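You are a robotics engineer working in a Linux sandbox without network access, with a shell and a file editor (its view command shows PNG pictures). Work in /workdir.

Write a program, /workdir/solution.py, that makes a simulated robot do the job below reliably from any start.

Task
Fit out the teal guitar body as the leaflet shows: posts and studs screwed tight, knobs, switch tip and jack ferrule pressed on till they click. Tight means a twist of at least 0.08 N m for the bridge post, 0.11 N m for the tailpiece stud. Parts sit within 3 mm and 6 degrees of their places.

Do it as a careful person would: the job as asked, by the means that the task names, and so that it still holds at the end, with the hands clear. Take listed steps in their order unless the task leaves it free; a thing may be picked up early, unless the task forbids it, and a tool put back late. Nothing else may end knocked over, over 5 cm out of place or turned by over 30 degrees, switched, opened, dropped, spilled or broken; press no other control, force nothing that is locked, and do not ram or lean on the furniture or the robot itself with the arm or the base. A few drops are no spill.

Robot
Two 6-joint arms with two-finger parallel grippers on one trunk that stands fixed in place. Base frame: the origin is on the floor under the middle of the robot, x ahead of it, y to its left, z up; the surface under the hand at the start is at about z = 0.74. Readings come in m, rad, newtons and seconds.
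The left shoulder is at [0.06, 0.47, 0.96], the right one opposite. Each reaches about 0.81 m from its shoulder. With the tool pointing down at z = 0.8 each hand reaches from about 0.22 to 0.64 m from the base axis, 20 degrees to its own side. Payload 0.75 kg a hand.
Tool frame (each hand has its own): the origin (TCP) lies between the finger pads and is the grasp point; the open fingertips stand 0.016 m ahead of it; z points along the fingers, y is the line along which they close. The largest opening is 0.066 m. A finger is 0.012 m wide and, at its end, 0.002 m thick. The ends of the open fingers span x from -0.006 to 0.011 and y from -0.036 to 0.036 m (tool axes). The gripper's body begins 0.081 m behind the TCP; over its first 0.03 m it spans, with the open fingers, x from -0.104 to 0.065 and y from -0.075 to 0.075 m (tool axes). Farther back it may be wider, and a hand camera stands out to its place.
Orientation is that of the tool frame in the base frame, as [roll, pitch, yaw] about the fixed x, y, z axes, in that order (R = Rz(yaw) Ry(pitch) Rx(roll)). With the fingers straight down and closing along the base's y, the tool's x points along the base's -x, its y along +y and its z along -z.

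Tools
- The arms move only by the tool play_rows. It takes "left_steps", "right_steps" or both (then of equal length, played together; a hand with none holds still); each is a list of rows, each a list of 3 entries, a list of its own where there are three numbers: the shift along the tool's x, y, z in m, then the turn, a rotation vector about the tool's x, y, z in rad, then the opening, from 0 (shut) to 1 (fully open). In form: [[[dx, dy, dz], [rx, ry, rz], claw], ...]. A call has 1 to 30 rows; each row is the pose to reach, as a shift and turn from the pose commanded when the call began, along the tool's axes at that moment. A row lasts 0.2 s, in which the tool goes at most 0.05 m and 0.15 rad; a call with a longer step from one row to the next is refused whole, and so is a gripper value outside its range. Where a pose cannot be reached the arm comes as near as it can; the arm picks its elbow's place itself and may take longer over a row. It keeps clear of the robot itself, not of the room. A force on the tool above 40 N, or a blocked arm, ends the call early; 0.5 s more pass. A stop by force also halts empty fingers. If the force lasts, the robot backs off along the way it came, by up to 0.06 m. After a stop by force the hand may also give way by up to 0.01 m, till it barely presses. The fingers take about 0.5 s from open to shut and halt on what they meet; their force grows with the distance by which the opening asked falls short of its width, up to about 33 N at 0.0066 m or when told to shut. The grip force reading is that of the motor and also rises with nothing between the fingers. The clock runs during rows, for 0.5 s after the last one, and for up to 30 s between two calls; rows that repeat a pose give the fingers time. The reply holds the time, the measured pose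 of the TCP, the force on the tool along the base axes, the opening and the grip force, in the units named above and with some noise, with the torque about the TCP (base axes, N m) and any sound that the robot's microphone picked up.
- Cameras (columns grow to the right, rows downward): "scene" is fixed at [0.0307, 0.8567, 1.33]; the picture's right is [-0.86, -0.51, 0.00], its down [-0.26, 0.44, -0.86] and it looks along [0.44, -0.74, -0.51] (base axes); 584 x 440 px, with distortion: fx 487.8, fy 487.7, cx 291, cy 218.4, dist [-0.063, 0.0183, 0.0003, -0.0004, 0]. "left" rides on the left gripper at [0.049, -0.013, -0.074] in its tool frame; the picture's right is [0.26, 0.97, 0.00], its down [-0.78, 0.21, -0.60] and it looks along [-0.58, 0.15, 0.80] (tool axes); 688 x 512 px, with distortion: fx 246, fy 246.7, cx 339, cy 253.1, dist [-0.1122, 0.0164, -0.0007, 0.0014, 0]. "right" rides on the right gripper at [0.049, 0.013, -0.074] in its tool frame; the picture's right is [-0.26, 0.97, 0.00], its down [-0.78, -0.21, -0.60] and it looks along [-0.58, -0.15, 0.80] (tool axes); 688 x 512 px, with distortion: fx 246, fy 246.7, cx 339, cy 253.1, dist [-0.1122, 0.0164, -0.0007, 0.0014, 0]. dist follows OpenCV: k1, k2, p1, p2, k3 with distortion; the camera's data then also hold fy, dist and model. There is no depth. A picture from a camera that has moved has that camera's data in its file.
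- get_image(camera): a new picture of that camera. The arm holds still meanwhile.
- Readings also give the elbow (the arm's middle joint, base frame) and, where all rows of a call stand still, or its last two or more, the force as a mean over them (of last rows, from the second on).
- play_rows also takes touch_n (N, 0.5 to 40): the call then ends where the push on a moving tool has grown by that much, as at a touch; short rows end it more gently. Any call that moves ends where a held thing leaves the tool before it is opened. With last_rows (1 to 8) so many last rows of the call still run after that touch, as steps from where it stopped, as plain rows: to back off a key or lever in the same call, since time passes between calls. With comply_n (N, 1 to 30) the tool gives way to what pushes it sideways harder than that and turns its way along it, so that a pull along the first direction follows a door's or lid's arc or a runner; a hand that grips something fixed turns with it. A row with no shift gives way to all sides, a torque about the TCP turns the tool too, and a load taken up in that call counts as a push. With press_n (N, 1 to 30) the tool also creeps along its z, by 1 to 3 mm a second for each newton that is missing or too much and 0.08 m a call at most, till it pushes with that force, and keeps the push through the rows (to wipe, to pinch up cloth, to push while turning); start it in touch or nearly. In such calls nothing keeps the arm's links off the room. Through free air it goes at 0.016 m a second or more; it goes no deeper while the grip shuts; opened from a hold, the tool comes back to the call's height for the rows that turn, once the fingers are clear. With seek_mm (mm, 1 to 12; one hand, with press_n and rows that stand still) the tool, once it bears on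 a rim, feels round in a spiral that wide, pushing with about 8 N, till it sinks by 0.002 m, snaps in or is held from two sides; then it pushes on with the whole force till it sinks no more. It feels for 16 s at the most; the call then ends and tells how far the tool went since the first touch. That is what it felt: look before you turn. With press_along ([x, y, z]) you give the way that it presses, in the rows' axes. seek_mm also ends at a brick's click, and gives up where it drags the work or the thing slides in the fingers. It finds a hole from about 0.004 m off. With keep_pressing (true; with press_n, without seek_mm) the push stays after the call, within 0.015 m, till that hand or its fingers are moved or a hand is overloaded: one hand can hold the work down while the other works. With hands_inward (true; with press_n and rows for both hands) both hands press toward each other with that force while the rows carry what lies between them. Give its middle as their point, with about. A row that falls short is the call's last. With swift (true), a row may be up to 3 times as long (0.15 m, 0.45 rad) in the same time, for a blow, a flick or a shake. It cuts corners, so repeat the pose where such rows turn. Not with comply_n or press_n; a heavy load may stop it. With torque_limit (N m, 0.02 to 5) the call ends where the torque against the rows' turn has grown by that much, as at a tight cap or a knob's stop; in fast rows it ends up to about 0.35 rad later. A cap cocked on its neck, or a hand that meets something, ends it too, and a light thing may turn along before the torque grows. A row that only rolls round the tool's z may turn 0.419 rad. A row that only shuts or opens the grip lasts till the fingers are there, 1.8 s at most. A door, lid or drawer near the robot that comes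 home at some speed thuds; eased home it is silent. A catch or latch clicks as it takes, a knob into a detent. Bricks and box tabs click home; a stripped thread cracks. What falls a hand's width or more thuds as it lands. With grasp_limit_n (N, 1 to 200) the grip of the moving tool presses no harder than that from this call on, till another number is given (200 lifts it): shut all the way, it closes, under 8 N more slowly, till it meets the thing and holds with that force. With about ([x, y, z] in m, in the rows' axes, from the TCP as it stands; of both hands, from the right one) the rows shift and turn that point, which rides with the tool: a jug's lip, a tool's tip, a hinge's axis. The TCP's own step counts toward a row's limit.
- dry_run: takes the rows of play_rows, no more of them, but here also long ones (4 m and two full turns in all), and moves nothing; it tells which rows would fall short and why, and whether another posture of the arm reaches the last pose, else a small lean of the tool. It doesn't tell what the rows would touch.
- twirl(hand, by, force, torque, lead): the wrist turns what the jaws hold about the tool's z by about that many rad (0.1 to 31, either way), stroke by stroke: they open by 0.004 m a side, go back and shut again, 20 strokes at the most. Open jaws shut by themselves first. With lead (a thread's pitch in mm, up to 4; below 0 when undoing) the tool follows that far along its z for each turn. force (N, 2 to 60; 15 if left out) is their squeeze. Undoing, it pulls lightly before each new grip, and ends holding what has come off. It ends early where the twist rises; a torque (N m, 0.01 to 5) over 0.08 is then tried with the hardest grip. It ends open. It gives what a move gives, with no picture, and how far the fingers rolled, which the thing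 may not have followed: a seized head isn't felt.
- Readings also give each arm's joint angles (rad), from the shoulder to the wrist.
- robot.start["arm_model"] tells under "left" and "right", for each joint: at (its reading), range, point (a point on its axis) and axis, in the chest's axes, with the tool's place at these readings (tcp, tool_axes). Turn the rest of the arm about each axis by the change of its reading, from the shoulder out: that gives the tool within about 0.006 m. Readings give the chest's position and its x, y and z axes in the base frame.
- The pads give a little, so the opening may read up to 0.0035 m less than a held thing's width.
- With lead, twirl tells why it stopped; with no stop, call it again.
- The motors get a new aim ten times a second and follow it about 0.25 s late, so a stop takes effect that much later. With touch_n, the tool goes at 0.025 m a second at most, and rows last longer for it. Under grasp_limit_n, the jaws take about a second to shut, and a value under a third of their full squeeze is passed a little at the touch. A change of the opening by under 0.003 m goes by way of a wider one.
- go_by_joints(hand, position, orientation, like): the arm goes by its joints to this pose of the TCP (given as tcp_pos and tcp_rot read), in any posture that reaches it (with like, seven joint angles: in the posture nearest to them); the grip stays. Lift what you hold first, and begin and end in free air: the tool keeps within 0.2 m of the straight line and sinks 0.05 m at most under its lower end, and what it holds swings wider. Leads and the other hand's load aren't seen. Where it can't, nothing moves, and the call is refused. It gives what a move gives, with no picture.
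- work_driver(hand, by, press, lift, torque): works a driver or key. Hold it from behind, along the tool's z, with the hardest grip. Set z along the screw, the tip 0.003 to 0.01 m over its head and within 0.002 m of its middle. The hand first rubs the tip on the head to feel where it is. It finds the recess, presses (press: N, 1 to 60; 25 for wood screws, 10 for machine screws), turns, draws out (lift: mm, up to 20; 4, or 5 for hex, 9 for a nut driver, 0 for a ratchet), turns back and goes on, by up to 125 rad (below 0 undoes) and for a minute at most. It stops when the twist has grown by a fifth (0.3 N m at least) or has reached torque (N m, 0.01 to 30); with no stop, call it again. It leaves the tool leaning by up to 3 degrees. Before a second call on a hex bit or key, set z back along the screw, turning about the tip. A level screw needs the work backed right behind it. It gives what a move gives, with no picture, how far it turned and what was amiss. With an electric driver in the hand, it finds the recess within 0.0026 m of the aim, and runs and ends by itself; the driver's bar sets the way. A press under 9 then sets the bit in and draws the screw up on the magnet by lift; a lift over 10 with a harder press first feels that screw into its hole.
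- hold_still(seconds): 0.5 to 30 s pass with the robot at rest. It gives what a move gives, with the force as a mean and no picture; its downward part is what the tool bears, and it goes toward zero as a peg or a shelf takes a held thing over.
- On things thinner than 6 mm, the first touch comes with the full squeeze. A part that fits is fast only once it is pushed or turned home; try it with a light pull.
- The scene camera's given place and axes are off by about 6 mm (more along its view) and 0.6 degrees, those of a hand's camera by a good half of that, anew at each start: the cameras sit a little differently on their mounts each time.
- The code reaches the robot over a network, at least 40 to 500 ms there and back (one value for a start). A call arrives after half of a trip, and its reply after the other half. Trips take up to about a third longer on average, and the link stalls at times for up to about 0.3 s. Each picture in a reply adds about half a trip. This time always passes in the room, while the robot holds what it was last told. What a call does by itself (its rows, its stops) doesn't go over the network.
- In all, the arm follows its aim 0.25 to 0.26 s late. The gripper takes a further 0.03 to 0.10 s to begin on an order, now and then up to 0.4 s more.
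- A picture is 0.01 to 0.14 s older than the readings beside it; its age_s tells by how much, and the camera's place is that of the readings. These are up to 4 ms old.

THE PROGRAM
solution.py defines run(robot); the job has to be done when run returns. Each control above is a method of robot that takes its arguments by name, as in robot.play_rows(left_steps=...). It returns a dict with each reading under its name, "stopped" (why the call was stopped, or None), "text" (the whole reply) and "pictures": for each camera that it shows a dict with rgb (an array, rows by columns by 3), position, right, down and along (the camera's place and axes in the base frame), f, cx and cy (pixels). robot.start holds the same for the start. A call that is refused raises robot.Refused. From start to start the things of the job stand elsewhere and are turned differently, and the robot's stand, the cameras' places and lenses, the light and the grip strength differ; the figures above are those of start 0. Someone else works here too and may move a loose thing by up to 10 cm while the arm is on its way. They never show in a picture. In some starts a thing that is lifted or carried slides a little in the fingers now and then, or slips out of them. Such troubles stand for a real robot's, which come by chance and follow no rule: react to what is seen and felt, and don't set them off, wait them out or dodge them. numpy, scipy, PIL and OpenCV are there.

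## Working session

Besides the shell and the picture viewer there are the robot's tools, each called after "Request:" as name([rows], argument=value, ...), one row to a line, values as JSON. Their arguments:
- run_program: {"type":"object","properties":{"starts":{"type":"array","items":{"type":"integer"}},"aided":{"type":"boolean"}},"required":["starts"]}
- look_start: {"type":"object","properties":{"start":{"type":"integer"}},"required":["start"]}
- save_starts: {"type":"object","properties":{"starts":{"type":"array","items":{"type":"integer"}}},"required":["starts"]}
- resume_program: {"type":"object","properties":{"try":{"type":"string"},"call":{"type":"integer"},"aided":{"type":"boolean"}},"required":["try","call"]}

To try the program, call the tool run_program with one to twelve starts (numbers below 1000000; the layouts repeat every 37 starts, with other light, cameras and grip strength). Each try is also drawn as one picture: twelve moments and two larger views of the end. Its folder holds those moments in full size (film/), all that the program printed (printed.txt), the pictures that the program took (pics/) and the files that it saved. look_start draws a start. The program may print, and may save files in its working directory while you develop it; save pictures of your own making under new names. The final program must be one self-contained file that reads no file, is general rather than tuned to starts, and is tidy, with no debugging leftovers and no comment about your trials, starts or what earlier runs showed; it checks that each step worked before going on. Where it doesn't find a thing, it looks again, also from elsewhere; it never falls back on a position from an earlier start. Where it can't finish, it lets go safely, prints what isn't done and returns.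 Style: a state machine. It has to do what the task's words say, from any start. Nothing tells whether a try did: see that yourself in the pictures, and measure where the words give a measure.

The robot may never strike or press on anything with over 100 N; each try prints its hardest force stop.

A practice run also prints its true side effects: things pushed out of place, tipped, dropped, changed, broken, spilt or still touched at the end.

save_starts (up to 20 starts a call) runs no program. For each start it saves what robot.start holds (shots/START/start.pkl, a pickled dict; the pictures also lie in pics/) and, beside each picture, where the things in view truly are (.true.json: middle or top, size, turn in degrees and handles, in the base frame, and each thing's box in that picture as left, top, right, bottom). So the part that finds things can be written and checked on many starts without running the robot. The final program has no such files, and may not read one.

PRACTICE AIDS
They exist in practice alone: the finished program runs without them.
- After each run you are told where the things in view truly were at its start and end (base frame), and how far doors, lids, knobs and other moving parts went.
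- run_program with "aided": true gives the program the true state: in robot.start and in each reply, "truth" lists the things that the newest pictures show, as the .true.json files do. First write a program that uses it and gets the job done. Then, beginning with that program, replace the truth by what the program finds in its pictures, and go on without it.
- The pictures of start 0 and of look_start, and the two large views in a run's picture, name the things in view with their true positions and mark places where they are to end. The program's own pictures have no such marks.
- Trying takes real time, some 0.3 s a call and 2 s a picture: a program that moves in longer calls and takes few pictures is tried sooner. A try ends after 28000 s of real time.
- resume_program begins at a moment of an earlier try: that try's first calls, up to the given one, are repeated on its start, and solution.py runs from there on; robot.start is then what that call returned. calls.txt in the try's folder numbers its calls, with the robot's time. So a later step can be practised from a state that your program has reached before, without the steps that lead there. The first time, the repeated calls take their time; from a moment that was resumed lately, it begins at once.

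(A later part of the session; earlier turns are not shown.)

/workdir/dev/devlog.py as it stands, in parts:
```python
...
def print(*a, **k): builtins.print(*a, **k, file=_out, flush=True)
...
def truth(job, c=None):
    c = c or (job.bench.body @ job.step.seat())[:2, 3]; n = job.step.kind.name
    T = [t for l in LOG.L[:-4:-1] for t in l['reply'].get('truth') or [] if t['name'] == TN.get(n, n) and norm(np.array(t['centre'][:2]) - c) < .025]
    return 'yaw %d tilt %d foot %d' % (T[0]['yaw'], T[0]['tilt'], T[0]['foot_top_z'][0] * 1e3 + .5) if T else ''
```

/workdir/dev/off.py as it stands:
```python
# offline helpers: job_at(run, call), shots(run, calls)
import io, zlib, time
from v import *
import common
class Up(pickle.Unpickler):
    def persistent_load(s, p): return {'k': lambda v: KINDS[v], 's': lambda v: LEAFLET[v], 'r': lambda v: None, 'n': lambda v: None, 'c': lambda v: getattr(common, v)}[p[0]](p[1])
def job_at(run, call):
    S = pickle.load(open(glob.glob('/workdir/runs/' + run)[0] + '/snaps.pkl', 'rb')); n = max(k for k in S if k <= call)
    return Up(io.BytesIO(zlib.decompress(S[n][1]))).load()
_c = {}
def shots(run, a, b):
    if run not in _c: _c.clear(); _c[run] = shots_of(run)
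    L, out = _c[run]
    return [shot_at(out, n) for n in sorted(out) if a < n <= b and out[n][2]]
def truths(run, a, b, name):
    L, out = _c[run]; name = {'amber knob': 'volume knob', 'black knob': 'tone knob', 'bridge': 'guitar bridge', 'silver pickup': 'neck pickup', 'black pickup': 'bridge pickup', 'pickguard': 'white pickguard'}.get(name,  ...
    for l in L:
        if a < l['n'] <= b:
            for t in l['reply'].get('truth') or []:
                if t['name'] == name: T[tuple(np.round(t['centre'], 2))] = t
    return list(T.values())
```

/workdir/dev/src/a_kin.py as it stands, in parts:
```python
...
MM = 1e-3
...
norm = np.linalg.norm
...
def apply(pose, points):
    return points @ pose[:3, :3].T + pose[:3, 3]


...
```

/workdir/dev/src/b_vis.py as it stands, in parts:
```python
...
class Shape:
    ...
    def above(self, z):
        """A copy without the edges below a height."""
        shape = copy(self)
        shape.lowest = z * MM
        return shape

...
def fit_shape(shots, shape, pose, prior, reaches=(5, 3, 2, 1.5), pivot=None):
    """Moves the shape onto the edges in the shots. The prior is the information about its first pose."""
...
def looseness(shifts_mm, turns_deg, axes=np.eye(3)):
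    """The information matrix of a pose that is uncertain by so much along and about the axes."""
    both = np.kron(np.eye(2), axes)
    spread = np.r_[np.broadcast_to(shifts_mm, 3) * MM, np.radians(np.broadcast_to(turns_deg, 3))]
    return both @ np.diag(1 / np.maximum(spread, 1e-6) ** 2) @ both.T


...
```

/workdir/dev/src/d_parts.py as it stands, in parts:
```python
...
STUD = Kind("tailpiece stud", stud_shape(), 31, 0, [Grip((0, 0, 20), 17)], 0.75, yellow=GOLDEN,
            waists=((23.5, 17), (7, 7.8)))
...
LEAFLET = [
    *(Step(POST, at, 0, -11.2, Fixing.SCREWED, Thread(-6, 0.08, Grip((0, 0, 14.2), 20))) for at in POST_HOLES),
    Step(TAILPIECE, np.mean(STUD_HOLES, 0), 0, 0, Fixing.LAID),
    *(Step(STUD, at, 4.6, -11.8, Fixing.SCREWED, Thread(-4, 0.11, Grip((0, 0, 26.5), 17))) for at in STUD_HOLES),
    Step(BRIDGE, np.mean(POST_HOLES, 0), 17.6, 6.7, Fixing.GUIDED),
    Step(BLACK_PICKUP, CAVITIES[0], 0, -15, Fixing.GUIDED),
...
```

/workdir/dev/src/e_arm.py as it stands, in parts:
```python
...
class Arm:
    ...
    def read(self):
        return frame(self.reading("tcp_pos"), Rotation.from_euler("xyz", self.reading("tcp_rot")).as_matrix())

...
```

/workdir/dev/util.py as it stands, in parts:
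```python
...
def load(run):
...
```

```bash
cd /workdir/dev && cat t8.py; python3 t8.py '02[1235]*' | head -230
```

```text
# tighten statistics: t8.py runs
import sys,glob,pickle,numpy as np
from scipy.spatial.transform import Rotation
for pat in sys.argv[1:]:
  for d in sorted(glob.glob('/workdir/runs/'+pat)):
    try: L=pickle.load(open(d+'/log.pkl','rb'))
    except Exception: continue
    print(d[14:]); last=None; o=''
    for i,l in enumerate(L):
        a=l['args']
        if 'torque_limit' not in a: continue
        h='left' if 'left_steps' in a else 'right'; r=l['reply']; p=np.array(r[h+'_tcp_pos'])
        T=[t for t in r.get('truth') or [] if t['name'] in('bridge post','tailpiece stud') and np.linalg.norm(np.array(t['centre'][:2])-p[:2])<.028]
        R=Rotation.from_euler('xyz',r[h+'_tcp_rot']).as_matrix()
        if last is None or np.linalg.norm(last-p)>.03:
            if o: print(o)
            o='  %s %s lean%d:'%(T[0]['name'][-4:] if T else '?',h[0],np.degrees(np.arccos(-R[2,2]))); y0=None
        last=p
        if a['grasp_limit_n']>13 or r['stopped']:
            y=T[0]['yaw'] if T else np.nan
            if a['grasp_limit_n']>16: o+=' [%d%s%s F%d]'%(a['torque_limit']*100+.5,'!' if r['stopped'] else ' ','%+.0f'%((y0-y+180)%360-180) if y0 is not None else '',r[h+'_grip_force'])
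            else: o+=' r%s%s'%('!' if r['stopped'] else '','%+.0f'%((y0-y+180)%360-180) if y0 is not None else '')
            y0=y
        elif T: y0=T[0]['yaw']
    print(o)
021_start0
  post l lean1: r!+152 [13!+5 F19] [13!+1 F22]
  post l lean1: r!+135 [13!+6 F18] [13!+4 F22]
  stud l lean0: r!+120 [16!+3 F33] [16!+0 F32]
  stud l lean1: r!+118 [16!+3 F33] [16!+0 F32]
021_start10
  post l lean2: r!+139 [13!+6 F19] [13!+0 F21]
  post l lean2: r!+117 [13!+10 F19] [13!+0 F20]
021_start11
  post l lean0: r!+135 [13!+15 F23] [13!+0 F23]
  post l lean1: r+147 r!+0 [13!+10 F23] [13!+2 F22]
  stud l lean1: r!+135 [16!+4 F22] [16 +2 F23] r!+0 [15!+1 F22]
  stud l lean1: r+117 r!+0 [16!+2 F22] [16 +2 F23] r!+0 [15!+1 F22]
021_start5
  post l lean1: r!+120 [13!+9 F19] [13!+0 F19]
  post l lean1: r!+126 [13!+5 F22] [13!+0 F20]
  stud l lean1: r!+106 [16!+4 F32] [16!+1 F33]
  stud l lean1: r!+127 [16!+7 F32] [16!+1 F32]
021_start7
  post l lean1: r+160 r!+23 [13!+10 F19] [13!+2 F18]
  post l lean1: r!+135 [13!+4 F19] [13!+2 F21]
  stud l lean0: r+130 r!+0 [16!+3 F32] [16!+1 F32]
  stud l lean0: r+131 r!+0 [16!+2 F33] [16!+0 F33]
021_start9
  post l lean2: r!+121 [13!+9 F22] [13!+0 F22]
  post l lean2: r!+128 [13!+1 F23] [13!+2 F23]
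  stud l lean2: r+113 r!+0 [16!+2 F29] [16!+1 F30]
  stud l lean2: r+116 r!+1 [16!+2 F30] [16!+1 F29]
022_start10
  post l lean1: r+164 r!+5 [13!+6 F22] [13!+0 F21]
  post l lean2: r!+132 [13!+7 F20] [13!+3 F18]
  stud l lean2: r!+136 [16!+6 F32] [16!+2 F32]
  stud l lean2: r!+111 [16!+3 F33] [16!+1 F33]
022_start12
  post l lean2: r+129 r!+1 [13!+0 F21] [13!+0 F21]
  post l lean3: r+133 r!+0 [13 +8 F20] r!-1 [12!+0 F18] [12!+0 F18]
  stud l lean2: r!+124 [16!+3 F32] [16!+1 F32]
  stud l lean2: r+133 r!+0 [16!+4 F33] [16!+1 F33]
022_start13
  post l lean3: r+163 r!+50 [13 +5 F20] r!+0 [12!+1 F19] [12!+2 F20]
  post l lean3: r+165 r!+11 [13 +9 F19] r!+1 [12!+1 F22] [12!+0 F22]
  stud l lean3: r+163 r+55 r!+0 [16!+3 F32] [16!+1 F33]
  stud l lean3: r+141 r!+0 [16!+5 F32] [16!+0 F32]
022_start14
  post r lean12: r+121 r!+30 [13!+10 F23] [13 +0 F23] r!+0 [12!+0 F22]
  post r lean2: r+163 r!+20 [13!+9 F21] [13!+1 F21]
  stud l lean12: r!+45 r+82 r+90 r+90 r+91 r+89 r+89 r+90 r+90 r+90 r+92 r+89 r+89 r+91 r+59 r+2 r!+1 [16 +4 F27] r!+0 [15 +2 F26] r+0 r!+0 [14 +1 F27] r+0 r!+0 [13 +1 F27] r+0 r!+0 [13 +0 F27] r+0 r+0 r+0 r+0 r!+0 [16 +1 F27] r+0 r+0 r+0 r!+0 [15 -8 F26] r!+1 [14!+0 F27] [14!+1 F27]
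  stud l lean2: r!+143 [16 +11 F27] r!+0 [15!+0 F27] [15!+0 F27]
022_start15
  post l lean4: r+156 r!+6 [13 +6 F19] r!+0 [12!+0 F22] [12!+0 F21]
  post l lean4: r!+146 [13!+2 F19] [13!+2 F20]
  stud l lean4: r+114 r!+0 [16!+3 F32] [16!+2 F32]
  stud l lean4: r+128 r!+1 [16!+2 F33] [16!+1 F33]
022_start2
  post l lean3: r+136 r!+0 [13 +7 F19] r!+0 [12!+2 F19] [12!+0 F22]
  post l lean4: r+148 r!+2 [13 +7 F19] r!+0 [12 +0 F19] r!+0 [11!+0 F19] [11!+0 F19]
  stud l lean4: r!+129 [16!+4 F33] [16!+1 F33]
  stud l lean3: r+151 r!+0 [16!+2 F32] [16!+2 F32]
022_start6
  post l lean2: r!-83 r+162 r+165 r+150 r!+69 [13!+8 F22] [13!+0 F22]
  post l lean1: r+164 r!+3 [13!+13 F21] [13!+2 F22]
  stud l lean1: r+157 r!+3 r!+0 [16!+3 F32] [16!+2 F31]
  stud l lean1: r+143 r!+1 [16!+3 F32] [16!+1 F32]
022_start8
  post l lean10: r+79 r+72 r+60 r!+7 [13!+6 F24] [13!+1 F24]
  post l lean4: r!+154 [13!+8 F24] [13!+1 F24]
  stud l lean4: r!+152 [16 +5 F24] r!+0 [15!+1 F23] [15!+0 F24]
  stud l lean4: r!+116 [16!+4 F24] [16!+0 F24]
023_start14
  post r lean12: r!-26 [7 +105 F17] [7!+24 F18] [13!+12 F25] [13!+0 F23]
  post r lean2: [7 +98 F18] [7!+52 F18] [13!+5 F21] [13!+2 F20]
  stud l lean12: r!+19 [7 +42 F20] [7 +0 F0] [7!+0 F20] [16!+3 F27] [16!+1 F26]
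  stud l lean2: [7 +96 F17] [7!+75 F17] [16!+6 F26] [16!+0 F26]
023_start16
  post r lean12: [7 +88 F22] [7!+52 F22] [13 +33 F21] [7 +66 F22] [7!+43 F21] [11 +12 F22] [7!+3 F22] [10!+0 F21]
  post r lean2: [7 +98 F21] [7!+49 F21] [13!+11 F22] [13!+1 F21]
  stud l lean13: r!+27 [7 +100 F22] [7!+34 F22] [16 +6 F21] [7!+0 F17] [7!+0 F21] [16 +2 F22] [7!+0 F21] [14 +0 F21] [7!+0 F22] [13!+1 F22]
  stud l lean2: [7 +98 F22] [7 +91 F21] [7!+5 F22] [16 +3 F22] [7!+0 F22] [14!+1 F21]
023_start17
  post l lean1: [7 +83 F18] [7!+55 F18] [13!+2 F21] [13!+1 F21]
  post l lean2: [7 +98 F19] [7!+13 F19] [13!+7 F20] [13!+4 F22]
  stud l lean1: [7 +96 F17] [7!+32 F16] [16!+2 F28] [16!+1 F27]
  stud l lean1: [7 +98 F16] [7!+20 F17] [16!+4 F27] [16!+1 F27]
023_start18
  post l lean4: [7 +98 F18] [7!+53 F19] [13!+8 F22] [13!+1 F21]
  post l lean4: [7 +96 F19] [7!+21 F19] [13!+8 F19] [13!+0 F17]
  stud l lean4: [7 +97 F19] [7!+35 F21] [16!+2 F33] [16!+1 F32]
  stud l lean4: [7 +96 F18] [7!+28 F18] [16!+2 F33] [16!+1 F32]
023_start19
  post l lean11: [7 +74 F18] [7 +85 F19] [7!+54 F18] [13 +7 F21] [7 +0 F22] [7!+1 F18] [13!+0 F20] [13 +0 F19]
  post l lean4: [7 +97 F19] [7!+61 F18] [13!+4 F22] [13!+3 F22]
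  stud l lean5: [7 +97 F18] [7!+64 F19] [16!+5 F32] [16!+1 F32]
  stud l lean4: [7 +93 F19] [7!+73 F20] [16!+5 F32] [16!+2 F32]
023_start20
  post l lean2: [7 +97 F19] [7!+24 F19] [13!+3 F22] [13!+1 F19]
  post l lean2: [7 +97 F19] [7!+29 F19] [13!+10 F22] [13!+8 F21]
  stud l lean2: [7 +94 F20] [7!+48 F19] [16!+4 F32] [16!+1 F32]
  stud l lean2: [7 +97 F20] [7!+20 F20] [16!+1 F32] [16!+1 F33]
023_start21
  post l lean3: [7!+20 F19] [13 +33 F22] [7!+78 F19] [11!+3 F22]
  post l lean2: [7 +97 F17] [7!+23 F19] [13!+6 F23] [13!+3 F22]
  stud l lean3: [7 +96 F18] [7!+25 F17] [16!+6 F29] [16!+1 F28]
  stud l lean2: [7 +96 F17] [7!+31 F18] [16!+5 F29] [16!+1 F29]
023_start22
  post l lean4: [7 +96 F18] [7!+28 F19] [13!+6 F24] [13!+1 F24]
  post l lean4: [7 +96 F18] [7!+5 F18] [13!+4 F23] [13!+0 F24]
  stud l lean4: [7 +96 F19] [7!+21 F20] [16!+4 F23] [16!+1 F23]
  stud l lean4: [7 +96 F19] [7!+28 F19] [16 +2 F23] [7!+1 F18] [14!+0 F23]
023_start23
  post l lean0: [7 +93 F17] [7!+33 F17] [13!+7 F22] [13!+1 F22]
  post l lean0: [7 +95 F16] [7!+24 F17] [13!+12 F22] [13!+0 F21]
  stud l lean0: [7 +93 F18] [7!+50 F18] [16!+1 F29] [16!+2 F29]
  stud l lean0: [7 +98 F18] [7!+38 F17] [16!+1 F28] [16!+1 F28]
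023_start52
  post l lean4: [7 +96 F18] [7!+23 F18] [13!+8 F23] [13!+2 F24]
  post l lean4: [7 +97 F18] [7!+50 F19] [13!+10 F24] [13!+2 F23]
  stud l lean4: [7 +96 F19] [7!+16 F18] [16 +8 F23] [7!+0 F19] [14!+0 F23]
  stud l lean4: [7 +95 F18] [7!+40 F19] [16!+7 F23] [16!+1 F24]
025_start38
  post l lean2: r!+0 [13!+1 F24] [13!+1 F24]
  post l lean1: [7 +96 F19] [7!+36 F19] [13!+6 F25] [13!+7 F25]
  stud l lean1: [7 +96 F18] [7!+29 F19] [16!+2 F24] [16!+0 F25]
  stud l lean1: [7 +97 F20] [7!+21 F21] [16!+4 F25] [16!+0 F25]
025_start40
  post l lean12: r!-20 r!+25 [7 +93 F19] [7 +88 F17] [7 +93 F19] [7 +91 F18] [7 +89 F18] [7 +43 F17] [7!+5 F18] [13!+3 F20] [13!+2 F19]
  post l lean5: [7 +98 F18] [7 +94 F18] [7!+5 F19] [13!+5 F21] [13 +1 F20]
  stud l lean6: [7 +97 F19] [7!+87 F20] [16!+6 F33] [16!+1 F32]
  stud l lean5: [7 +98 F20] [7!+53 F18] [16!+7 F32] [16!+0 F32]
025_start41
  post l lean3: [7 +94 F18] [7 +94 F19] [7 +82 F21] [7 +95 F18] [7 +90 F20] [7 +91 F18] [7 +90 F21]
025_start46
  post l lean2: [7 +97 F20] [7!+32 F20] [13!+7 F25] [13!+5 F26]
  post l lean2: [7 +91 F20] [7!+46 F20] [13!+3 F25] [13!+3 F26]
  stud l lean2: [7 +97 F19] [7!+45 F20] [16!+5 F26] [16!+0 F26]
  stud l lean2: [7 +97 F20] [7!+18 F21] [16!+4 F26] [16!+1 F25]
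025_start48
  post l lean1: [7 +98 F19] [7!+53 F18] [13!+7 F19] [13!+0 F22]
  post l lean1: [7 +97 F18] [7!+35 F19] [13!+9 F21] [13!+3 F22]
  stud l lean1: [7 +98 F19] [7!+62 F19] [16!+3 F33] [16!+1 F33]
  stud l lean0: [7 +95 F19] [7 +90 F20] [7!+21 F19] [16!+4 F33] [16!+1 F32]
025_start51
  post r lean12: r!+22 [7 +67 F18] [7 +62 F17] [7 +62 F17] [7 +74 F18] [7 +39 F24] [7 +4 F24] [7!+15 F18] [13!+4 F23] [13 +0 F24]
025_start53
  post r lean11: [7 +60 F19] [7 +61 F19] [7 +60 F18] [7 +60 F18] [7 +61 F19] [7!+47 F18] [13!+7 F21] [13 +5 F19]
  post r lean2: [7 +97 F19] [7!+62 F18] [13!+4 F22] [13!+1 F21]
  stud l lean13: [7 +101 F20] [7!+7 F19] [16 +36 F33] [7!+63 F20] [14 +35 F33] [7 +101 F19] [7 +109 F18] [7 +101 F19] [7 +89 F19] [7!+40 F22] [13 +37 F33]
  stud l lean2: [7 +97 F18] [7!+74 F19] [16!+6 F32] [16!+1 F33]
025_start54
  post l lean1: [7 +99 F18] [7!+52 F17] [13!+6 F22] [13!+2 F21]
  post l lean2: [7 +97 F19] [7!+68 F18] [13!+5 F21] [13!+0 F21]
  stud l lean1: [7 +98 F16] [7!+11 F16] [16!+9 F27] [16!+1 F27]
  stud l lean1: [7 +98 F21] [7!+33 F17] [16!+4 F27] [16!+1 F26]
025_start55
  post l lean4: [7 +97 F18] [7!+66 F18] [13!+6 F21] [13!+2 F22]
  post l lean4: [7 +97 F18] [7!+50 F19] [13!+6 F22] [13!+4 F20]
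  stud l lean4: [7 +95 F21] [7!+42 F20] [16!+5 F26] [16!+0 F27]
  stud l lean4: [7 +97 F16] [7!+16 F16] [16!+4 F26] [16!+0 F26]
025_start56
  post l lean10: [7 +82 F20] [7!+46 F17] [13 +3 F18] [7!+3 F19] [11!+1 F19]
  post l lean4: [7 +97 F18] [7!+26 F18] [13!+9 F22] [13!+0 F20]
  stud l lean6: [7 +98 F19] [7!+50 F18] [16!+4 F33] [16!+1 F32]
  stud l lean4: [7 +95 F19] [7!+38 F20] [16!+4 F33] [16!+1 F33]
```

```bash
cd /workdir/dev && cat v.py common.py; grep -n -A22 "^STEP 3 " ../runs/025_start53/out.txt | head -5; sed -n '/^STEP 3 /,/^STEP 4 /p' ../runs/025_start53/out.txt | sed -n '/INSERT/,/STEP 4/p' | head -16
```

```text
# usage: v.py run call[,call..] [scale] [cols] [crop half-size around fit]  -> /tmp/a.png with overlays of notes
import sys
from common import *
KINDS = {k.name: k for gs in Bench.SIDES.values() for ks in gs for k in ks}
def shots_of(run):
    L,P=load(run); G=[l for l in L if l['name']=='get_image']; out={}
    for l,p in zip(G,P):
        cam=[n for n in l['notes'] if 'camera' in n]
        out[l['n']]=(l,p,cam[0] if cam else None)
    return L,out
def shot_at(out,n):
    l,p,c=out[n]; S=Shot(p)
    if c: S.camera=c['camera']; S=without_hand(S,c['T'],c['gap'])
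    return S
if __name__=='__main__':
    run=sys.argv[1]; L,out=shots_of(run); sc=float(sys.argv[3]) if len(sys.argv)>3 else 1; cols=int(sys.argv[4]) if len(sys.argv)>4 else 2; half=int(sys.argv[5]) if len(sys.argv)>5 else 0
    plain=len(sys.argv)>6
    ims=[];lab=[]
    for n in sys.argv[2].split(','):
        n=min(out,key=lambda k:abs(k-int(n))); S=shot_at(out,n); l,p,c=out[n]
        items=[(KINDS[x['kind']].shape,x['pose']) for x in l['notes'] if x.get('kind')]
        crop=None
        if half:
            u,v=S.project(apply(items[-1][1],items[-1][0].corners.mean(0))) if items else S.project(apply(c['T'],PAD_END)); crop=(u-half,v-half,u+half,v+half)
        ims.append(draw(S,[] if plain else items,sc,crop)); lab.append('%d %s'%(n,l['tag']))
    sheet(ims,cols=cols,labels=lab)
import glob
from util import *
for f in sorted(glob.glob('/workdir/dev/src/*.py')): exec(compile(open(f).read(),f,'exec'))
np.set_printoptions(linewidth=200,suppress=True,precision=2)
def read_pose(r,h): return frame(r[h+'_tcp_pos'],Rotation.from_euler('xyz',r[h+'_tcp_rot']).as_matrix())
def draw(shot,items,scale=2,crop=None,mask=False):
    im=shot.rgb.copy()
    if mask: im[shot.free==0]=im[shot.free==0]//2+np.array([60,0,0],np.uint8)
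    x0,y0=0,0
    if crop is not None:
        x0,y0,x1,y1=[int(v) for v in crop]; im=np.pad(im,((400,400),(400,400),(0,0)))[y0+400:y1+400,x0+400:x1+400]
    im=np.ascontiguousarray(cv2.resize(im,None,fx=scale,fy=scale,interpolation=cv2.INTER_CUBIC))
    for k,(shape,pose) in enumerate(items):
        for u,v in visible_edges(shot,shape,pose)[1]:
            cv2.circle(im,(int(round(((u-x0+.5)*scale-.5)*16)),int(round(((v-y0+.5)*scale-.5)*16))),10 if scale>1.5 else 4,[(255,0,0),(0,255,0),(255,0,255),(0,0,255)][k%4],-1,cv2.LINE_AA,4)
    return im
def blank_fingers(S,T,g): S.free=without_hand(S,T,g).free
386:STEP 3 tailpiece stud #340 t663
387- PLAN #340 t663
388-   plan right cost 3.6 gcost 0.0 lean 28 seats 1 [-1.2 -0.7 22.3] places 18 width 17
389- APPROACH #340 t663
390-    travel#342 [-1.9 -1.2 -2.7] gap 41.3
 INSERT #352 t689
    sink[9.6] [-0.  -0.4 10.1 -0.1] F [-3 -6  1]
    sink[6.6] [-0.2  0.   8.3 -0. ] F [-1  0  3]
    stir[4.6 1.9 1.1 1. ] [-0.7 -0.2 -2.4  0.1] F [1 0 1]
    stir[-2.4 -4.3  1.1  2.5] [-0.8  0.4 -7.1  0. ] F [0 0 6]
 VERIFY #359 t700
   cal#361 [0.1 0.  0.6]
   fit#361 0.62 [-0.3 -0.3 -0.5  0.2 -0.5  0.4]
   fit#361 0.84 [-0.2  2.4 -6.4  3.6  0.4 -0. ]
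STEP 4 tailpiece stud #361 t701
```

```bash
cd /workdir/dev && cat > t18.py <<'E'
from off import *
import re
for run in sorted(glob.glob('/workdir/runs/'+sys.argv[1])):
    name=run.split('/')[-1]; S=pickle.load(open(run+'/snaps.pkl','rb')); o=name
    for n in [int(x) for x in re.findall(r' VERIFY #(\d+)',open(run+'/out.txt').read())]:
        job=job_at(name,n)
        if not job.step.thread: 
            if LEAFLET.index(job.step)>4: break
            continue
        sh=shots(name,n,n+2)[:1]; L,out=_c[name] if 0 else __import__('off')._c[name]
        body=out[n+2][2]['body']; step=job.step; kind=step.kind
        seat=body@step.seat()
        T=[t for t in truths(name,n-6,n+2,kind.name) if norm(np.array(t['centre'][:2])-seat[:2,3])<.02]
        best=[]
        for dz in np.arange(-2,9,2.):
            P=body@step.seat(step.home+dz); shape=kind.shape.above(-step.home-dz-.5+4.6*(kind is STUD))
            f=fit_shape(sh,shape,P,looseness((.02,.02,2),.02),(3,2,1.5,1.5),apply(P,kind.middle)); best.append((f.support,(f.pose-seat)[2,3]/MM))
        s,z=max(best)
        o+=' | %s%s %.2f %.1f (%s)'%(kind.name[-4],'S' if type(job.load).__name__=='Screw' else 'i',s,z,'%.1f'%(T[0]['foot_top_z'][0]*1e3-784.5-step.home) if T else '?')
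    print(o,flush=True)
E
python3 t18.py '02[35]*'
```

```text
023_start14 | pi 0.68 4.5 (9.7) | pi 0.88 4.1 (8.7) | pS 0.66 3.6 (3.7) | pS 0.89 -0.7 (-0.3) | pS 0.74 -0.8 (-0.3) | si 0.68 7.4 (7.3) | si 0.63 8.0 (7.3) | sS 0.83 2.0 (1.3) | sS 0.83 0.4 (0.3) | sS 0.82 0.7 (0.3) | sS 0.78 0.5 (0.3)
023_start16 | pi 0.67 4.7 (18.7) | pi 0.76 4.6 (8.7) | pS 0.77 1.1 (1.7) | pS 0.69 -0.5 (-0.3) | pS 0.67 -0.4 (-0.3) | si 0.51 6.4 (19.3) | si 0.76 8.0 (20.3) | sS 0.83 3.3 (2.3) | sS 0.74 1.2 (0.3) | sS 0.75 1.1 (0.3) | sS 0.80 1.3 (0.3)
023_start17 | pi 0.66 4.4 (9.7) | pi 0.80 4.5 (13.7) | pS 0.85 -0.6 (-0.3) | pS 0.81 -0.6 (-0.3) | si 0.64 8.2 (17.3) | si 0.50 8.6 (18.3) | sS 0.81 0.7 (0.3) | sS 0.86 0.6 (0.3)
023_start18 | pi 0.67 4.8 (9.7) | pi 0.78 4.5 (20.7) | pS 0.92 -0.5 (-0.3) | pS 0.92 -0.8 (-0.3) | si 0.63 8.2 (19.3) | si 0.75 8.1 (17.3) | sS 0.82 0.8 (0.3) | sS 0.84 0.5 (0.3)
023_start19 | pi 0.69 4.4 (19.7) | pi 0.80 4.8 (9.7) | pS 0.82 -0.6 (-0.3) | pS 0.85 -0.5 (-0.3) | pS 0.94 -0.8 (-0.3) | si 0.77 8.4 (16.3) | si 0.73 8.4 (21.3) | sS 0.84 0.5 (0.3) | sS 0.78 1.0 (0.3)
023_start20 | pi 0.84 4.3 (8.7) | pi 0.80 4.6 (6.7) | pS 0.91 -0.5 (-0.3) | pS 0.94 -0.7 (-0.3) | si 0.71 7.6 (7.3) | si 0.62 8.3 (20.3) | sS 0.83 0.5 (0.3) | sS 0.79 1.0 (0.3)
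023_start21 | pi 0.70 4.6 (10.7) | pi 0.64 4.7 (7.7) | pS 0.80 -0.5 (-0.3) | pS 0.78 -0.5 (-0.3) | si 0.76 8.2 (17.3) | si 0.81 8.4 (19.3) | sS 0.84 1.0 (0.3) | sS 0.82 0.7 (0.3)
023_start22 | pi 0.63 4.4 (8.7) | pi 0.67 4.6 (10.7) | pS 0.96 -0.5 (-0.3) | pS 0.92 -0.6 (-0.3) | si 0.64 8.1 (17.3) | si 0.72 8.1 (7.3) | sS 0.83 0.7 (0.3) | sS 0.84 0.9 (0.3)
023_start23 | pi 0.78 4.5 (10.7) | pi 0.85 4.6 (10.7) | pS 0.85 -0.6 (-0.3) | pS 0.82 -0.3 (-0.3) | si 0.67 7.8 (17.3) | si 0.66 8.0 (7.3) | sS 0.78 0.5 (0.3) | sS 0.89 0.6 (0.3)
023_start52 | pi 0.79 5.1 (17.7) | pi 0.72 4.0 (9.7) | pS 0.93 -0.3 (-0.3) | pS 0.91 -0.3 (-0.3) | si 0.69 8.2 (18.3) | si 0.59 7.9 (19.3) | sS 0.83 0.6 (0.3) | sS 0.85 0.7 (0.3)
025_start38 | pi 0.72 4.6 (6.7) | pi 0.67 4.6 (18.7) | pS 0.79 0.6 (0.7) | pS 0.81 -0.4 (-0.3) | pS 0.79 -0.5 (-0.3) | si 0.62 8.2 (20.3) | si 0.64 8.4 (17.3) | sS 0.81 1.0 (0.3) | sS 0.85 1.0 (0.3)
025_start40 | pi 0.71 4.6 (7.7) | pi 0.84 5.2 (17.7) | pS 0.76 2.6 (2.7) | pS 0.87 1.5 (1.7) | pS 0.85 0.8 (0.7) | pS 0.81 -1.1 (-0.3) | pS 0.81 -0.7 (-0.3) | si 0.68 7.7 (7.3) | si 0.77 7.6 (18.3) | sS 0.81 0.7 (0.3) | sS 0.80 0.6 (0.3)
025_start41 | pi 0.83 3.9 (7.7) | pi 0.71 4.4 (16.7) | pS 0.76 3.0 (3.7) | pS 0.79 2.6 (2.7) | pS 0.87 1.6 (2.7) | pS 0.88 -0.2 (1.7) | pS 0.87 0.4 (0.7)
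025_start46 | pi 0.85 4.6 (12.7) | pi 0.72 4.4 (6.7) | pS 0.71 -0.7 (-0.3) | pS 0.83 -0.5 (-0.3) | si 0.64 8.5 (7.3) | si 0.73 8.0 (18.3) | sS 0.71 0.6 (0.3) | sS 0.79 0.4 (0.3)
025_start48 | pi 0.77 4.4 (9.7) | pi 0.82 4.5 (6.7) | pS 0.88 -0.6 (-0.3) | pS 0.86 -0.7 (-0.3) | si 0.71 7.8 (18.3) | si 0.62 8.5 (18.3) | sS 0.84 0.7 (0.3) | sS 0.79 1.1 (0.3)
025_start51 | pi 0.78 4.4 (6.7) | pi 0.77 3.8 (13.7) | pS 0.76 3.3 (3.7) | pS 0.84 0.9 (0.7) | pS 0.85 -0.3 (-0.3) | pS 0.81 -0.5 (-0.3) | pS 0.83 -0.6 (-0.3)
025_start53 | pi 0.71 4.2 (18.7) | pi 0.72 3.5 (17.7) | pS 0.69 -0.8 (-0.3) | pS 0.73 -0.6 (-0.3) | si 0.66 3.5 (22.3) | si 0.73 7.4 (20.3) | sS 0.75 6.2 (5.3) | sS 0.85 0.7 (0.3)
025_start54 | pi 0.57 4.9 (9.7) | pi 0.70 5.4 (13.7) | pS 0.88 -0.5 (-0.3) | pS 0.80 -0.2 (-0.3) | si 0.65 8.0 (11.3) | si 0.53 8.0 (18.3) | sS 0.84 0.5 (0.3) | sS 0.84 0.8 (0.3)
025_start55 | pi 0.64 4.3 (9.7) | pi 0.71 4.2 (19.7) | pS 0.94 -1.0 (-0.3) | pS 0.94 -0.7 (-0.3) | si 0.74 7.6 (20.3) | si 0.81 8.4 (17.3) | sS 0.83 0.5 (0.3) | sS 0.81 1.1 (0.3)
025_start56 | pi 0.72 4.5 (8.7) | pi 0.85 4.8 (14.7) | pS 0.79 -0.4 (-0.3) | pS 0.88 -0.5 (-0.3) | si 0.78 7.8 (16.3) | si 0.69 7.3 (17.3) | sS 0.67 5.8 (3.3) | sS 0.82 0.8 (0.3) | sS 0.84 0.6 (0.3)
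```

```bash
cd /workdir/dev && for s in 54 55 56 38 40 46 48; do python3 s.py 025_start$s; done; python3 - <<'E'
import re,glob,numpy as np
T=[]
for f in glob.glob('/workdir/runs/02[35]*/out.txt'):
    R=re.findall(r'roll#\d+ ([-\d.]+) (\w+).*?(?:yaw (-?\d+) tilt|$)',open(f).read(),re.M)
    for a,b,c in zip(R,R[1:],R[2:]):
        if b[1]=='False' and 0.7<float(b[0])<1.75 and float(c[0])<0 and a[2] and b[2] and abs(int(a[2])-int(b[2]))<8: T.append(-float(c[0]))
print(sorted(T))
E
```

```text
== 025_start54
survey body [466.6 72.9 785. -90.7]
0 #46 R36>> I V72,78,
1 #65 R28> I(stir4)>ff D L0>> I V79,79,
0 #112 R! 25.5 T!0.10 T!0.03 V85,85,
1 #167 R! 25.8 T!0.23 T!0.22 V80,80,
2 #217 R0f D L4> I V76,77,
3 #251 R4ff D L0> I(stir4) V69,73,
4 #296 R0ff D L0>> I V58,60,
3 #335 R! 37.9 T!0.45 T!0.01 V82,84,
4 #385 R! 38.2 T!0.11 T!0.09 V84,86,
5 #437 R4f D L0> I V70,70,
6 #473 R24> I V70,71,
7 #494 R4> I V66,63,
8 #513 R24f D L8> I V82,82,
9 #549 R4> I V78,78,
10 #569 L8> I(stir5)>> I V76,78,
11 #604 L0> Ip V77,80, PUSH* V82,85,
12 #636 L0f D R12> I V88,88,
13 #674 L4f D R8> I*p V62,67,
14 #713 L0> I*p V80,80,
15 #733 L0> I*p V81,81,
16 #752 L0> I*p V92,92,
17 #769 L4> I*p V90,91, W | calls 788 pics 105 sim 1395 wall 1572 cpu 167 mem 289 left []
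== 025_start55
survey body [464.3 74. 785. -90.5]
0 #46 R36(cal1.7)> I V74,77,
1 #66 R20> I V80,81,
0 #84 R! 25.7 T!0.17 T!0.26 V90,91,
1 #149 R! 25.6 T!0.11 T!0.15 V91,91,
2 #201 R0f D L4> I V79,80,
3 #239 R8f D L0> I V77,81,
4 #277 R32> I V83,85,
3 #298 R! 38.6 T!0.53 T!0.02 V89,90,
4 #364 R! 38.1 T!0.48 T!0.03 V93,94,
5 #411 R0f D L8> {SLIP#437} S#438 SC:e28/0.77t8=t0 L8> I V74,76,
6 #489 R24> I V69,69,
7 #510 R0> I V77,77,
8 #528 R16> I V84,84,
9 #550 R0> I V82,82,
10 #568 L8> I V77,77,
11 #587 L12> I(stir6)p V85,85, PUSH* V90,90,
12 #622 L0f D R12> I V87,87,
13 #662 L0ff D R8> I*(stir6)p V68,82, PUSH V66,69,
14 #719 L0> I*p V85,85,
15 #737 L24> I*p V89,89,
16 #756 L0> I*p V91,91,
17 #774 L0> I*p V95,94, W | calls 794 pics 99 sim 1459 wall 1705 cpu 218 mem 285 left []
== 025_start56
survey body [466.2 25.4 785. -90.5]
0 #46 R32> I V79,81,
1 #65 R12(cal2.1)> I V87,88,
0 #83 R! 25.4 T0.59! 26.0 T!0.09 V78,78,
1 #236 R! 25.1 T!0.23 T!0.20 V88,89,
2 #283 R0ff D L0> {SLIP#317} S#318 SC:e17/0.59t29=t34 L4> I> I V78,79,
3 #382 R0(cal1.8)f D L8> I(stir5)>> I(stir5) V78,79, S#433 SC:e11/0.47t12=t0 L12 I>> I> I V79,79,
4 #516 R20> I V81,83,
3 #535 R V(cal8.2)81,82, R! 38.7 T!0.07 T!0.06 V89,89,
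4 #622 R! 38.5 T!0.38 T!0.02 V89,90,
5 #670 R20> I V86,89,
6 #690 R8(f49)> I(stir6)>>> I(stir6) V30,47,26,39,21,32, S#736 SC:e18/0.61t17=t17 R24> I V75,70,
7 #786 R0(f02) S#788 SC:e12/0.55t4=t0 R0> I(stir6) V74,74,
8 #839 R32f D R12> I V83,83,
9 #872 R4> I V84,84,
10 #889 L20> I V68,68,
11 #908 L0> Ip* V86,89,
12 #927 L0f D R4>> I V94,94,
13 #967 L0(f26) S#971 SC:e5/0.58t0 L0ff D R4> I*(stir4)p V82,84,
14 #1042 L0> I*p V79,80,
15 #1062 L0> I*p V79,79,
16 #1079 L0> I*p V93,93,
17 #1096 L16> I*p V93,92, W | calls 1117 pics 147 sim 1935 wall 2588 cpu 411 mem 292 left []
== 025_start38
survey body [461.4 82.3 785. -89.5]
0 #46 R36> I(stir4)>f D L4> I V77,78,
1 #103 R24> I V72,74,
0 #122 R V78,82, R! 21.6 T!0.03 T!0.05 V83,83,
1 #194 R! 25.3 T!0.11 T!0.12 V81,83,
2 #255 R0f {SLIP#266} S#267 SC:e18/0.63t12=t0 R0f D L0> I> I> I> I V80,80,
3 #376 R0f D L4>> I(stir4)>> I(stir8)>> I(stir4)> I(stir4)f D S#454 SC:e12/0.51t11=t0 L0>> I V77,77,
3 #503 L0> I V64,71,
4 #523 R16f D L0> I V67,71,
3 #566 R! 38.2 T!0.46 T!0.01 V80,82,
4 #624 R! 38.1 T!0.10 T!0.06 V87,89,
5 #675 R0f {SLIP#684} S#685 SC:e30/0.78t0=t0 R0f D L0> I V70,71,
6 #749 R24> {SLIP#758} S#759 SC:e22/0.68t0=t0 R24>> I V68,68,
7 #810 R4> I V69,68,
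8 #828 R24> I V87,87,
9 #847 R4> I V81,80,
10 #865 L4> I V77,77,
11 #888 L0> Ip* V81,85,
12 #907 L0ff D R12>> I V89,89,
13 #945 L0ff D R12> I*p V73,80,
14 #988 L0> I*p V80,80,
15 #1009 L0> I*p V83,83,
16 #1029 L4> I*p V95,95,
17 #1052 L0> I*p V93,94, W | calls 1072 pics 147 sim 1867 wall 2483 cpu 405 mem 303 left []
== 025_start40
survey body [463.5 35.2 785. -89.1]
0 #46 R24> I V76,77,
1 #63 R12> I> I V86,86,
0 #90 R {SLIP#116} V76,78, R {SLIP#140} V83,84, R V80,80, R! 24.7 T!0.56 T!0.11 V77,78,
1 #224 R! 26.5 T!0.32 T0.58 V82,83,
2 #286 R0f D L0> I V80,80,
3 #328 R0f D L8> I V77,78,
4 #367 R28>> I V79,80,
3 #388 R! 39.3 T!0.24 T!0.27 V77,81,
4 #479 R! 38.6 T!0.12 T!0.03 V86,85,
5 #543 R28> {SLIP#552} S#553 SC:e23/0.68t22=t23 R28> I V82,83,
6 #601 R12> I V64,65,
7 #623 R0> I V76,76,
8 #641 R24> I V76,76,
9 #658 R0> I V84,83,
10 #675 L16> I V80,80,
11 #700 L0> I(stir4)p* V79,84,
12 #721 L0f D R4> I V91,91,
13 #758 L0f D R4> I*p V75,76,
14 #796 L0> Ip* V80,80,
15 #816 L0> Ip* V81,81,
16 #834 L0> I*p V96,97,
17 #854 L0> Ip* V97,97, W | calls 875 pics 102 sim 1580 wall 1756 cpu 216 mem 287 left []
== 025_start46
survey body [423.8 82.4 785. -89.5]
0 #46 R28>f D L0>> I V80,80,
1 #84 R16> I V75,76,
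0 #105 R! 25.2 T!0.19 T!0.33 V74,78,
1 #150 R! 25.6 T!0.05 T!0.05 V82,83,
2 #194 R20f D L0> I V77,77,
3 #230 R0f D L0> I V68,72,
4 #270 R28> I V79,80,
3 #290 R! 38.5 T!0.17 T!0.18 V79,84,
4 #341 R! 38.0 T!0.40 T!0.43 V80,82,
5 #385 R0f D L0> I V72,72,
6 #420 R28> I V75,75,
7 #441 R0>>> I(stir4) V82,83,
8 #464 R16> I V86,86,
9 #481 R0> I V79,79,
10 #498 L0> I V73,73,
11 #518 L4>> I*p V92,93,
12 #538 L0f D R8> I V92,92,
13 #574 L0ff D R4> I*p V78,72,
14 #615 L4> Ip* V75,75,
15 #635 L0> I*p V80,80,
16 #652 L0> I*p V95,95,
17 #669 L4> I*p V92,93, W | calls 689 pics 96 sim 1250 wall 1438 cpu 156 mem 289 left []
== 025_start48
survey body [459. 125. 785. -90.1]
0 #46 R0f D L0> I V77,77,
1 #84 R0f D L0>> I V82,82,
0 #124 R! 25.5 T!0.10 T!0.03 V89,90,
1 #174 R! 25.4 T!0.39 T!0.07 V85,85,
2 #227 R16f D L0> I V76,76,
3 #261 R0ff D L0> {SLIP#288} S#289 SC:e10/0.67t178=t180 S#319 SC:e13/0.51t7=t0 L0> I V78,78,
3 #367 L144(c40.0)~t99t97 D S#393 SC:e10/0.67t87=t90 L36> I V86,89,
4 #442 R0f D L0> I(stir7)>> I V62,62, S#491 SC:e10/0.44t13=t0 L0 I V78,78,
3 #542 R! 38.9 T!0.20 T!0.23 V86,86,
4 #597 R! 39.9 T!0.12 T!0.13 V91,92,
5 #643 R4f D L0> I V72,72,
6 #682 R4f D L0> I V71,68,
7 #725 R12> {SLIP#737} S#738 SC:e11/0.53t1=t0 R12> I V75,85,
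8 #787 R0t D L0(f11) S#807 SC:e34/0.81t0=t0 L0f D L0> I V84,84,
9 #871 R12> I V79,79,
10 #891 L4> I V70,70,
11 #915 L0> I*p V81,82,
12 #938 L0f D R20> I V85,85,
13 #979 L0ff D R16> I*p V70,88,
14 #1020 L20> Ip* V83,83,
15 #1040 L0> I*p V78,78,
16 #1061 L4> I*p V88,88,
17 #1079 L0> I*p V93,93, W | calls 1099 pics 158 sim 1976 wall 2645 cpu 480 mem 290 left []
[0.03, 0.03, 0.03, 0.05, 0.07, 0.08, 0.11, 0.13, 0.14, 0.19, 0.24, 0.31, 0.31, 0.39, 0.5, 0.69]
```

```bash
cd /workdir/dev && sed -n '/REACH_SCREW #535/,/REACH_SCREW #5[4-9]/p' ../runs/025_start56/out.txt | cut -c1-170 | head -60; sed -n '/^STEP 6 /,/SEARCH #736/p' ../runs/025_start56/out.txt | cut -c1-150
```

```text
 REACH_SCREW #535 t889
    travel#538 [-1.2  1.  -3.4] gap 25.5
   cal#539 [ 0.1  0.3 -0.2]
 RUN_DOWN #539 t898
    sink[5.] [ 1.3 -0.   8.4 -0.2] F [2 0 2]
    sink[-0.] [0.2 0.3 0.9 0.1] F [-6  5  3]
    sink[-3.3] [ 2.2 -1.2 -0.3  0.2] F [ 4 -2  7]
    sink[-3.3] [ 3.1 -0.3 -1.4  0.1] F [ 5 -3  6]
    sink[-3.3] [ 2.2  1.8 -1.1  0.1] F [-6  5  5]
    sink[-3.3] [ 1.6  1.9 -0.9  0.1] F [-3  4  6]
    sink[-3.3] [ 2.   1.1 -1.2  0.1] F [3 0 8]
    sink[-3.3] [ 1.8  0.8 -0.9  0.2] F [-6  7  8]
    sink[-3.3] [ 1.9  0.1 -1.2  0.3] F [-7  7  6]
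    sink[-3.3] [ 1.9  0.1 -1.3  0.3] F [-6  7  6]
    sink[-3.3] [ 1.9 -0.1 -1.3  0.3] F [-7  7  7]
    sink[-3.3] [ 1.9 -0.1 -1.4  0.3] F [-6  7  6]
    settled#551 True
    sink[-4. -3.] [ 2.8 -0.7 -2.  -0. ] F [10 -5  8]
    roll#553 5.40 True [-11.9  -5.1  -6.3] tip [-10.3  -3.6  -2.4] lvl -4.0 gap 0.0 lag 10.4 T 0.11 Fz 5 yaw -103 tilt 0 foot 780
 VERIFY #555 t919
   cal#557 [-8.2  3.8  0.2]
   fit#557 0.81 [ 0.2 -0.3 -0.3  0.1  0.3 -0. ]
   fit#557 0.82 [ 0.1 -0.4 -0.3 -0.1  0.5 -0. ]
 REACH_SCREW #557 t920
STEP 6 black pickup #690 t1224
 PLAN #690 t1224
   plan right cost 1.2 gcost 0.0 lean 8 seats 1 [ 0.   0.4 18.2] places 54 width 38
 APPROACH #690 t1224
    travel#691 [-0.7 -0.3 -0.9] gap 62.1
   fit#692 0.49 [-0.3  0.7  1.6 -0.1  0.2  0. ]
 TAKE #692 t1236
    sink[9.] [ 2.   0.5 10.8  0.3] F [0 0 3]
    sink[4.] [ 0.4 -0.1  4.7  0.1] F [1 0 3]
    sink[0.2] [ 0.4 -0.1  0.1  0. ] F [0 1 3]
    settled#695 True
    gap 37.4 33.5
 CARRY #696 t1240
   dest 1 [469.3 -30.8 770. ] tilt 0 lean 8 cost 0.5 stretch 0.579
    travel#698 [ 0.4 -0.9 -0.6] gap 37.4
   cal#699 [-0.   0.3  0. ]
   fit#699 0.45 [ 1.3 -1.1 -0.4 -2.7 -2.9 -0.2]
   inspect True [-0.4  0.2  0.2 -0.1 -0.1  0.4]
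 INSERT #699 t1248
    sink[5.] [-0.7 -0.1  4.6 -0. ] F [-1 -2  2]
    sink[2.] [-0.1  0.4  2.5  0. ] F [0 0 1]
    stir[ 0.  -2.7  1.1  1. ] [ 1.8  0.7 -0.2  0.5] F [-1 -1  9]
    stir[-2.2 -2.7  1.9  2. ] [-1.  -0.1 -4.2 -0.1] F [-1 -2  5]
    stir[-4.2 -9.2  1.1  2.5] [ -2.8  -0.1 -11.1  -0.2] F [ 2  4 10]
    stir[-11.1 -15.3   1.1   2.5] [ -2.3   0.3 -11.2  -0.4] F [ 0  0 16]
    stir[-11.2 -15.3   2.    3.5] [ -1.9   0.3 -11.6  -0.3] F [-3 -1 17]
    stir[-11.6 -15.3   2.9   4.5] [ -1.    0.5 -11.8  -0.1] F [-2  0 16]
 CARRY #708 t1267
   dest 1 [469.3 -30.8 770. ] tilt 0 lean 8 cost 0.5 stretch 0.579
    travel#709 [ 0.6 -2.  -1.8] gap 37.4
   cal#710 [-0.4 -0.1 -0.4]
   fit#710 0.38 [  5.5   0.3   2.3   0.6 -18.2  -0.4]
   inspect True [ 6.4 -0.2 -1.4  0.9 18.2  1. ]
   dest 1 [469.3 -30.8 770. ] tilt 0 lean 10 cost 0.4 stretch 0.578
    travel#712 [ 1.7 -0.1  2.6] gap 37.4
   cal#713 [-0.2 -0.1  0.1]
   fit#713 0.38 [ 1.5  0.2 -0.5  0.8 -2.2  1.1]
   inspect True [-1.1  0.3  0.9 -1.1 -2.4 -0.2]
   dest 1 [469.3 -30.8 770. ] tilt 0 lean 7 cost 0.6 stretch 0.586
    travel#714 [ 0.8 -1.3  0.8] gap 37.4
   cal#715 [-0.3  0.  -0.1]
   fit#715 0.40 [ 0.   0.1 -0.   0.4  0.   0. ]
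   inspect True [-0.1 -0.   0.1 -0.1 -0.1 -0.1]
 INSERT #715 t1282
    sink[5.] [-0.7  1.1  3.7  0.2] F [-1 -1  1]
    sink[2.] [-0.9  0.7  0.2  0.3] F [5 6 4]
    stir[ 0.  -1.8  1.1  1. ] [ 0.1  1.  -0.9 -0. ] F [0 0 5]
    stir[-1.3 -1.8  1.9  2. ] [ 0.5 -0.3 -5.2 -0.4] F [2 2 2]
    stir[ -5.2 -10.2   1.1   2.5] [ 1.8 -0.3 -8.  -0.3] F [2 4 5]
    stir[ -8.  -13.    1.1   2.5] [  2.6  -0.6 -11.3  -0.5] F [-7 -8  3]
    stir[-11.3 -15.3   1.1   2.5] [  2.6  -0.2 -12.1  -0.3] F [-7 -9  6]
    stir[-12.1 -15.3   1.1   2.5] [  2.4  -0.3 -12.1  -0.2] F [-6 -7  4]
 VERIFY #726 t1301
   cal#728 [-0.3  0.2 -0. ]
   fit#728 0.30 [-0.9  0.8 -0.9 -0.1  0.   0.9]
   fit#728 0.47 [-9.   2.   5.9  4.3 10.6  3.9]
   cal#732 [ 0.2 -0.1  0.2]
   fit#732 0.26 [-1.7  0.9 -0.2  0.4  0.6  0.7]
   fit#732 0.39 [-3.3 -0.7 -0.4  2.  14.8  1.8]
   cal#736 [-0.1 -0.4  0.2]
   fit#736 0.21 [-1.9  0.9  0.   0.6  0.9  0.8]
   fit#736 0.32 [ 0.7 -1.2 -8.2  1.1  1.7  0.5]
 SEARCH #736 t1312
```

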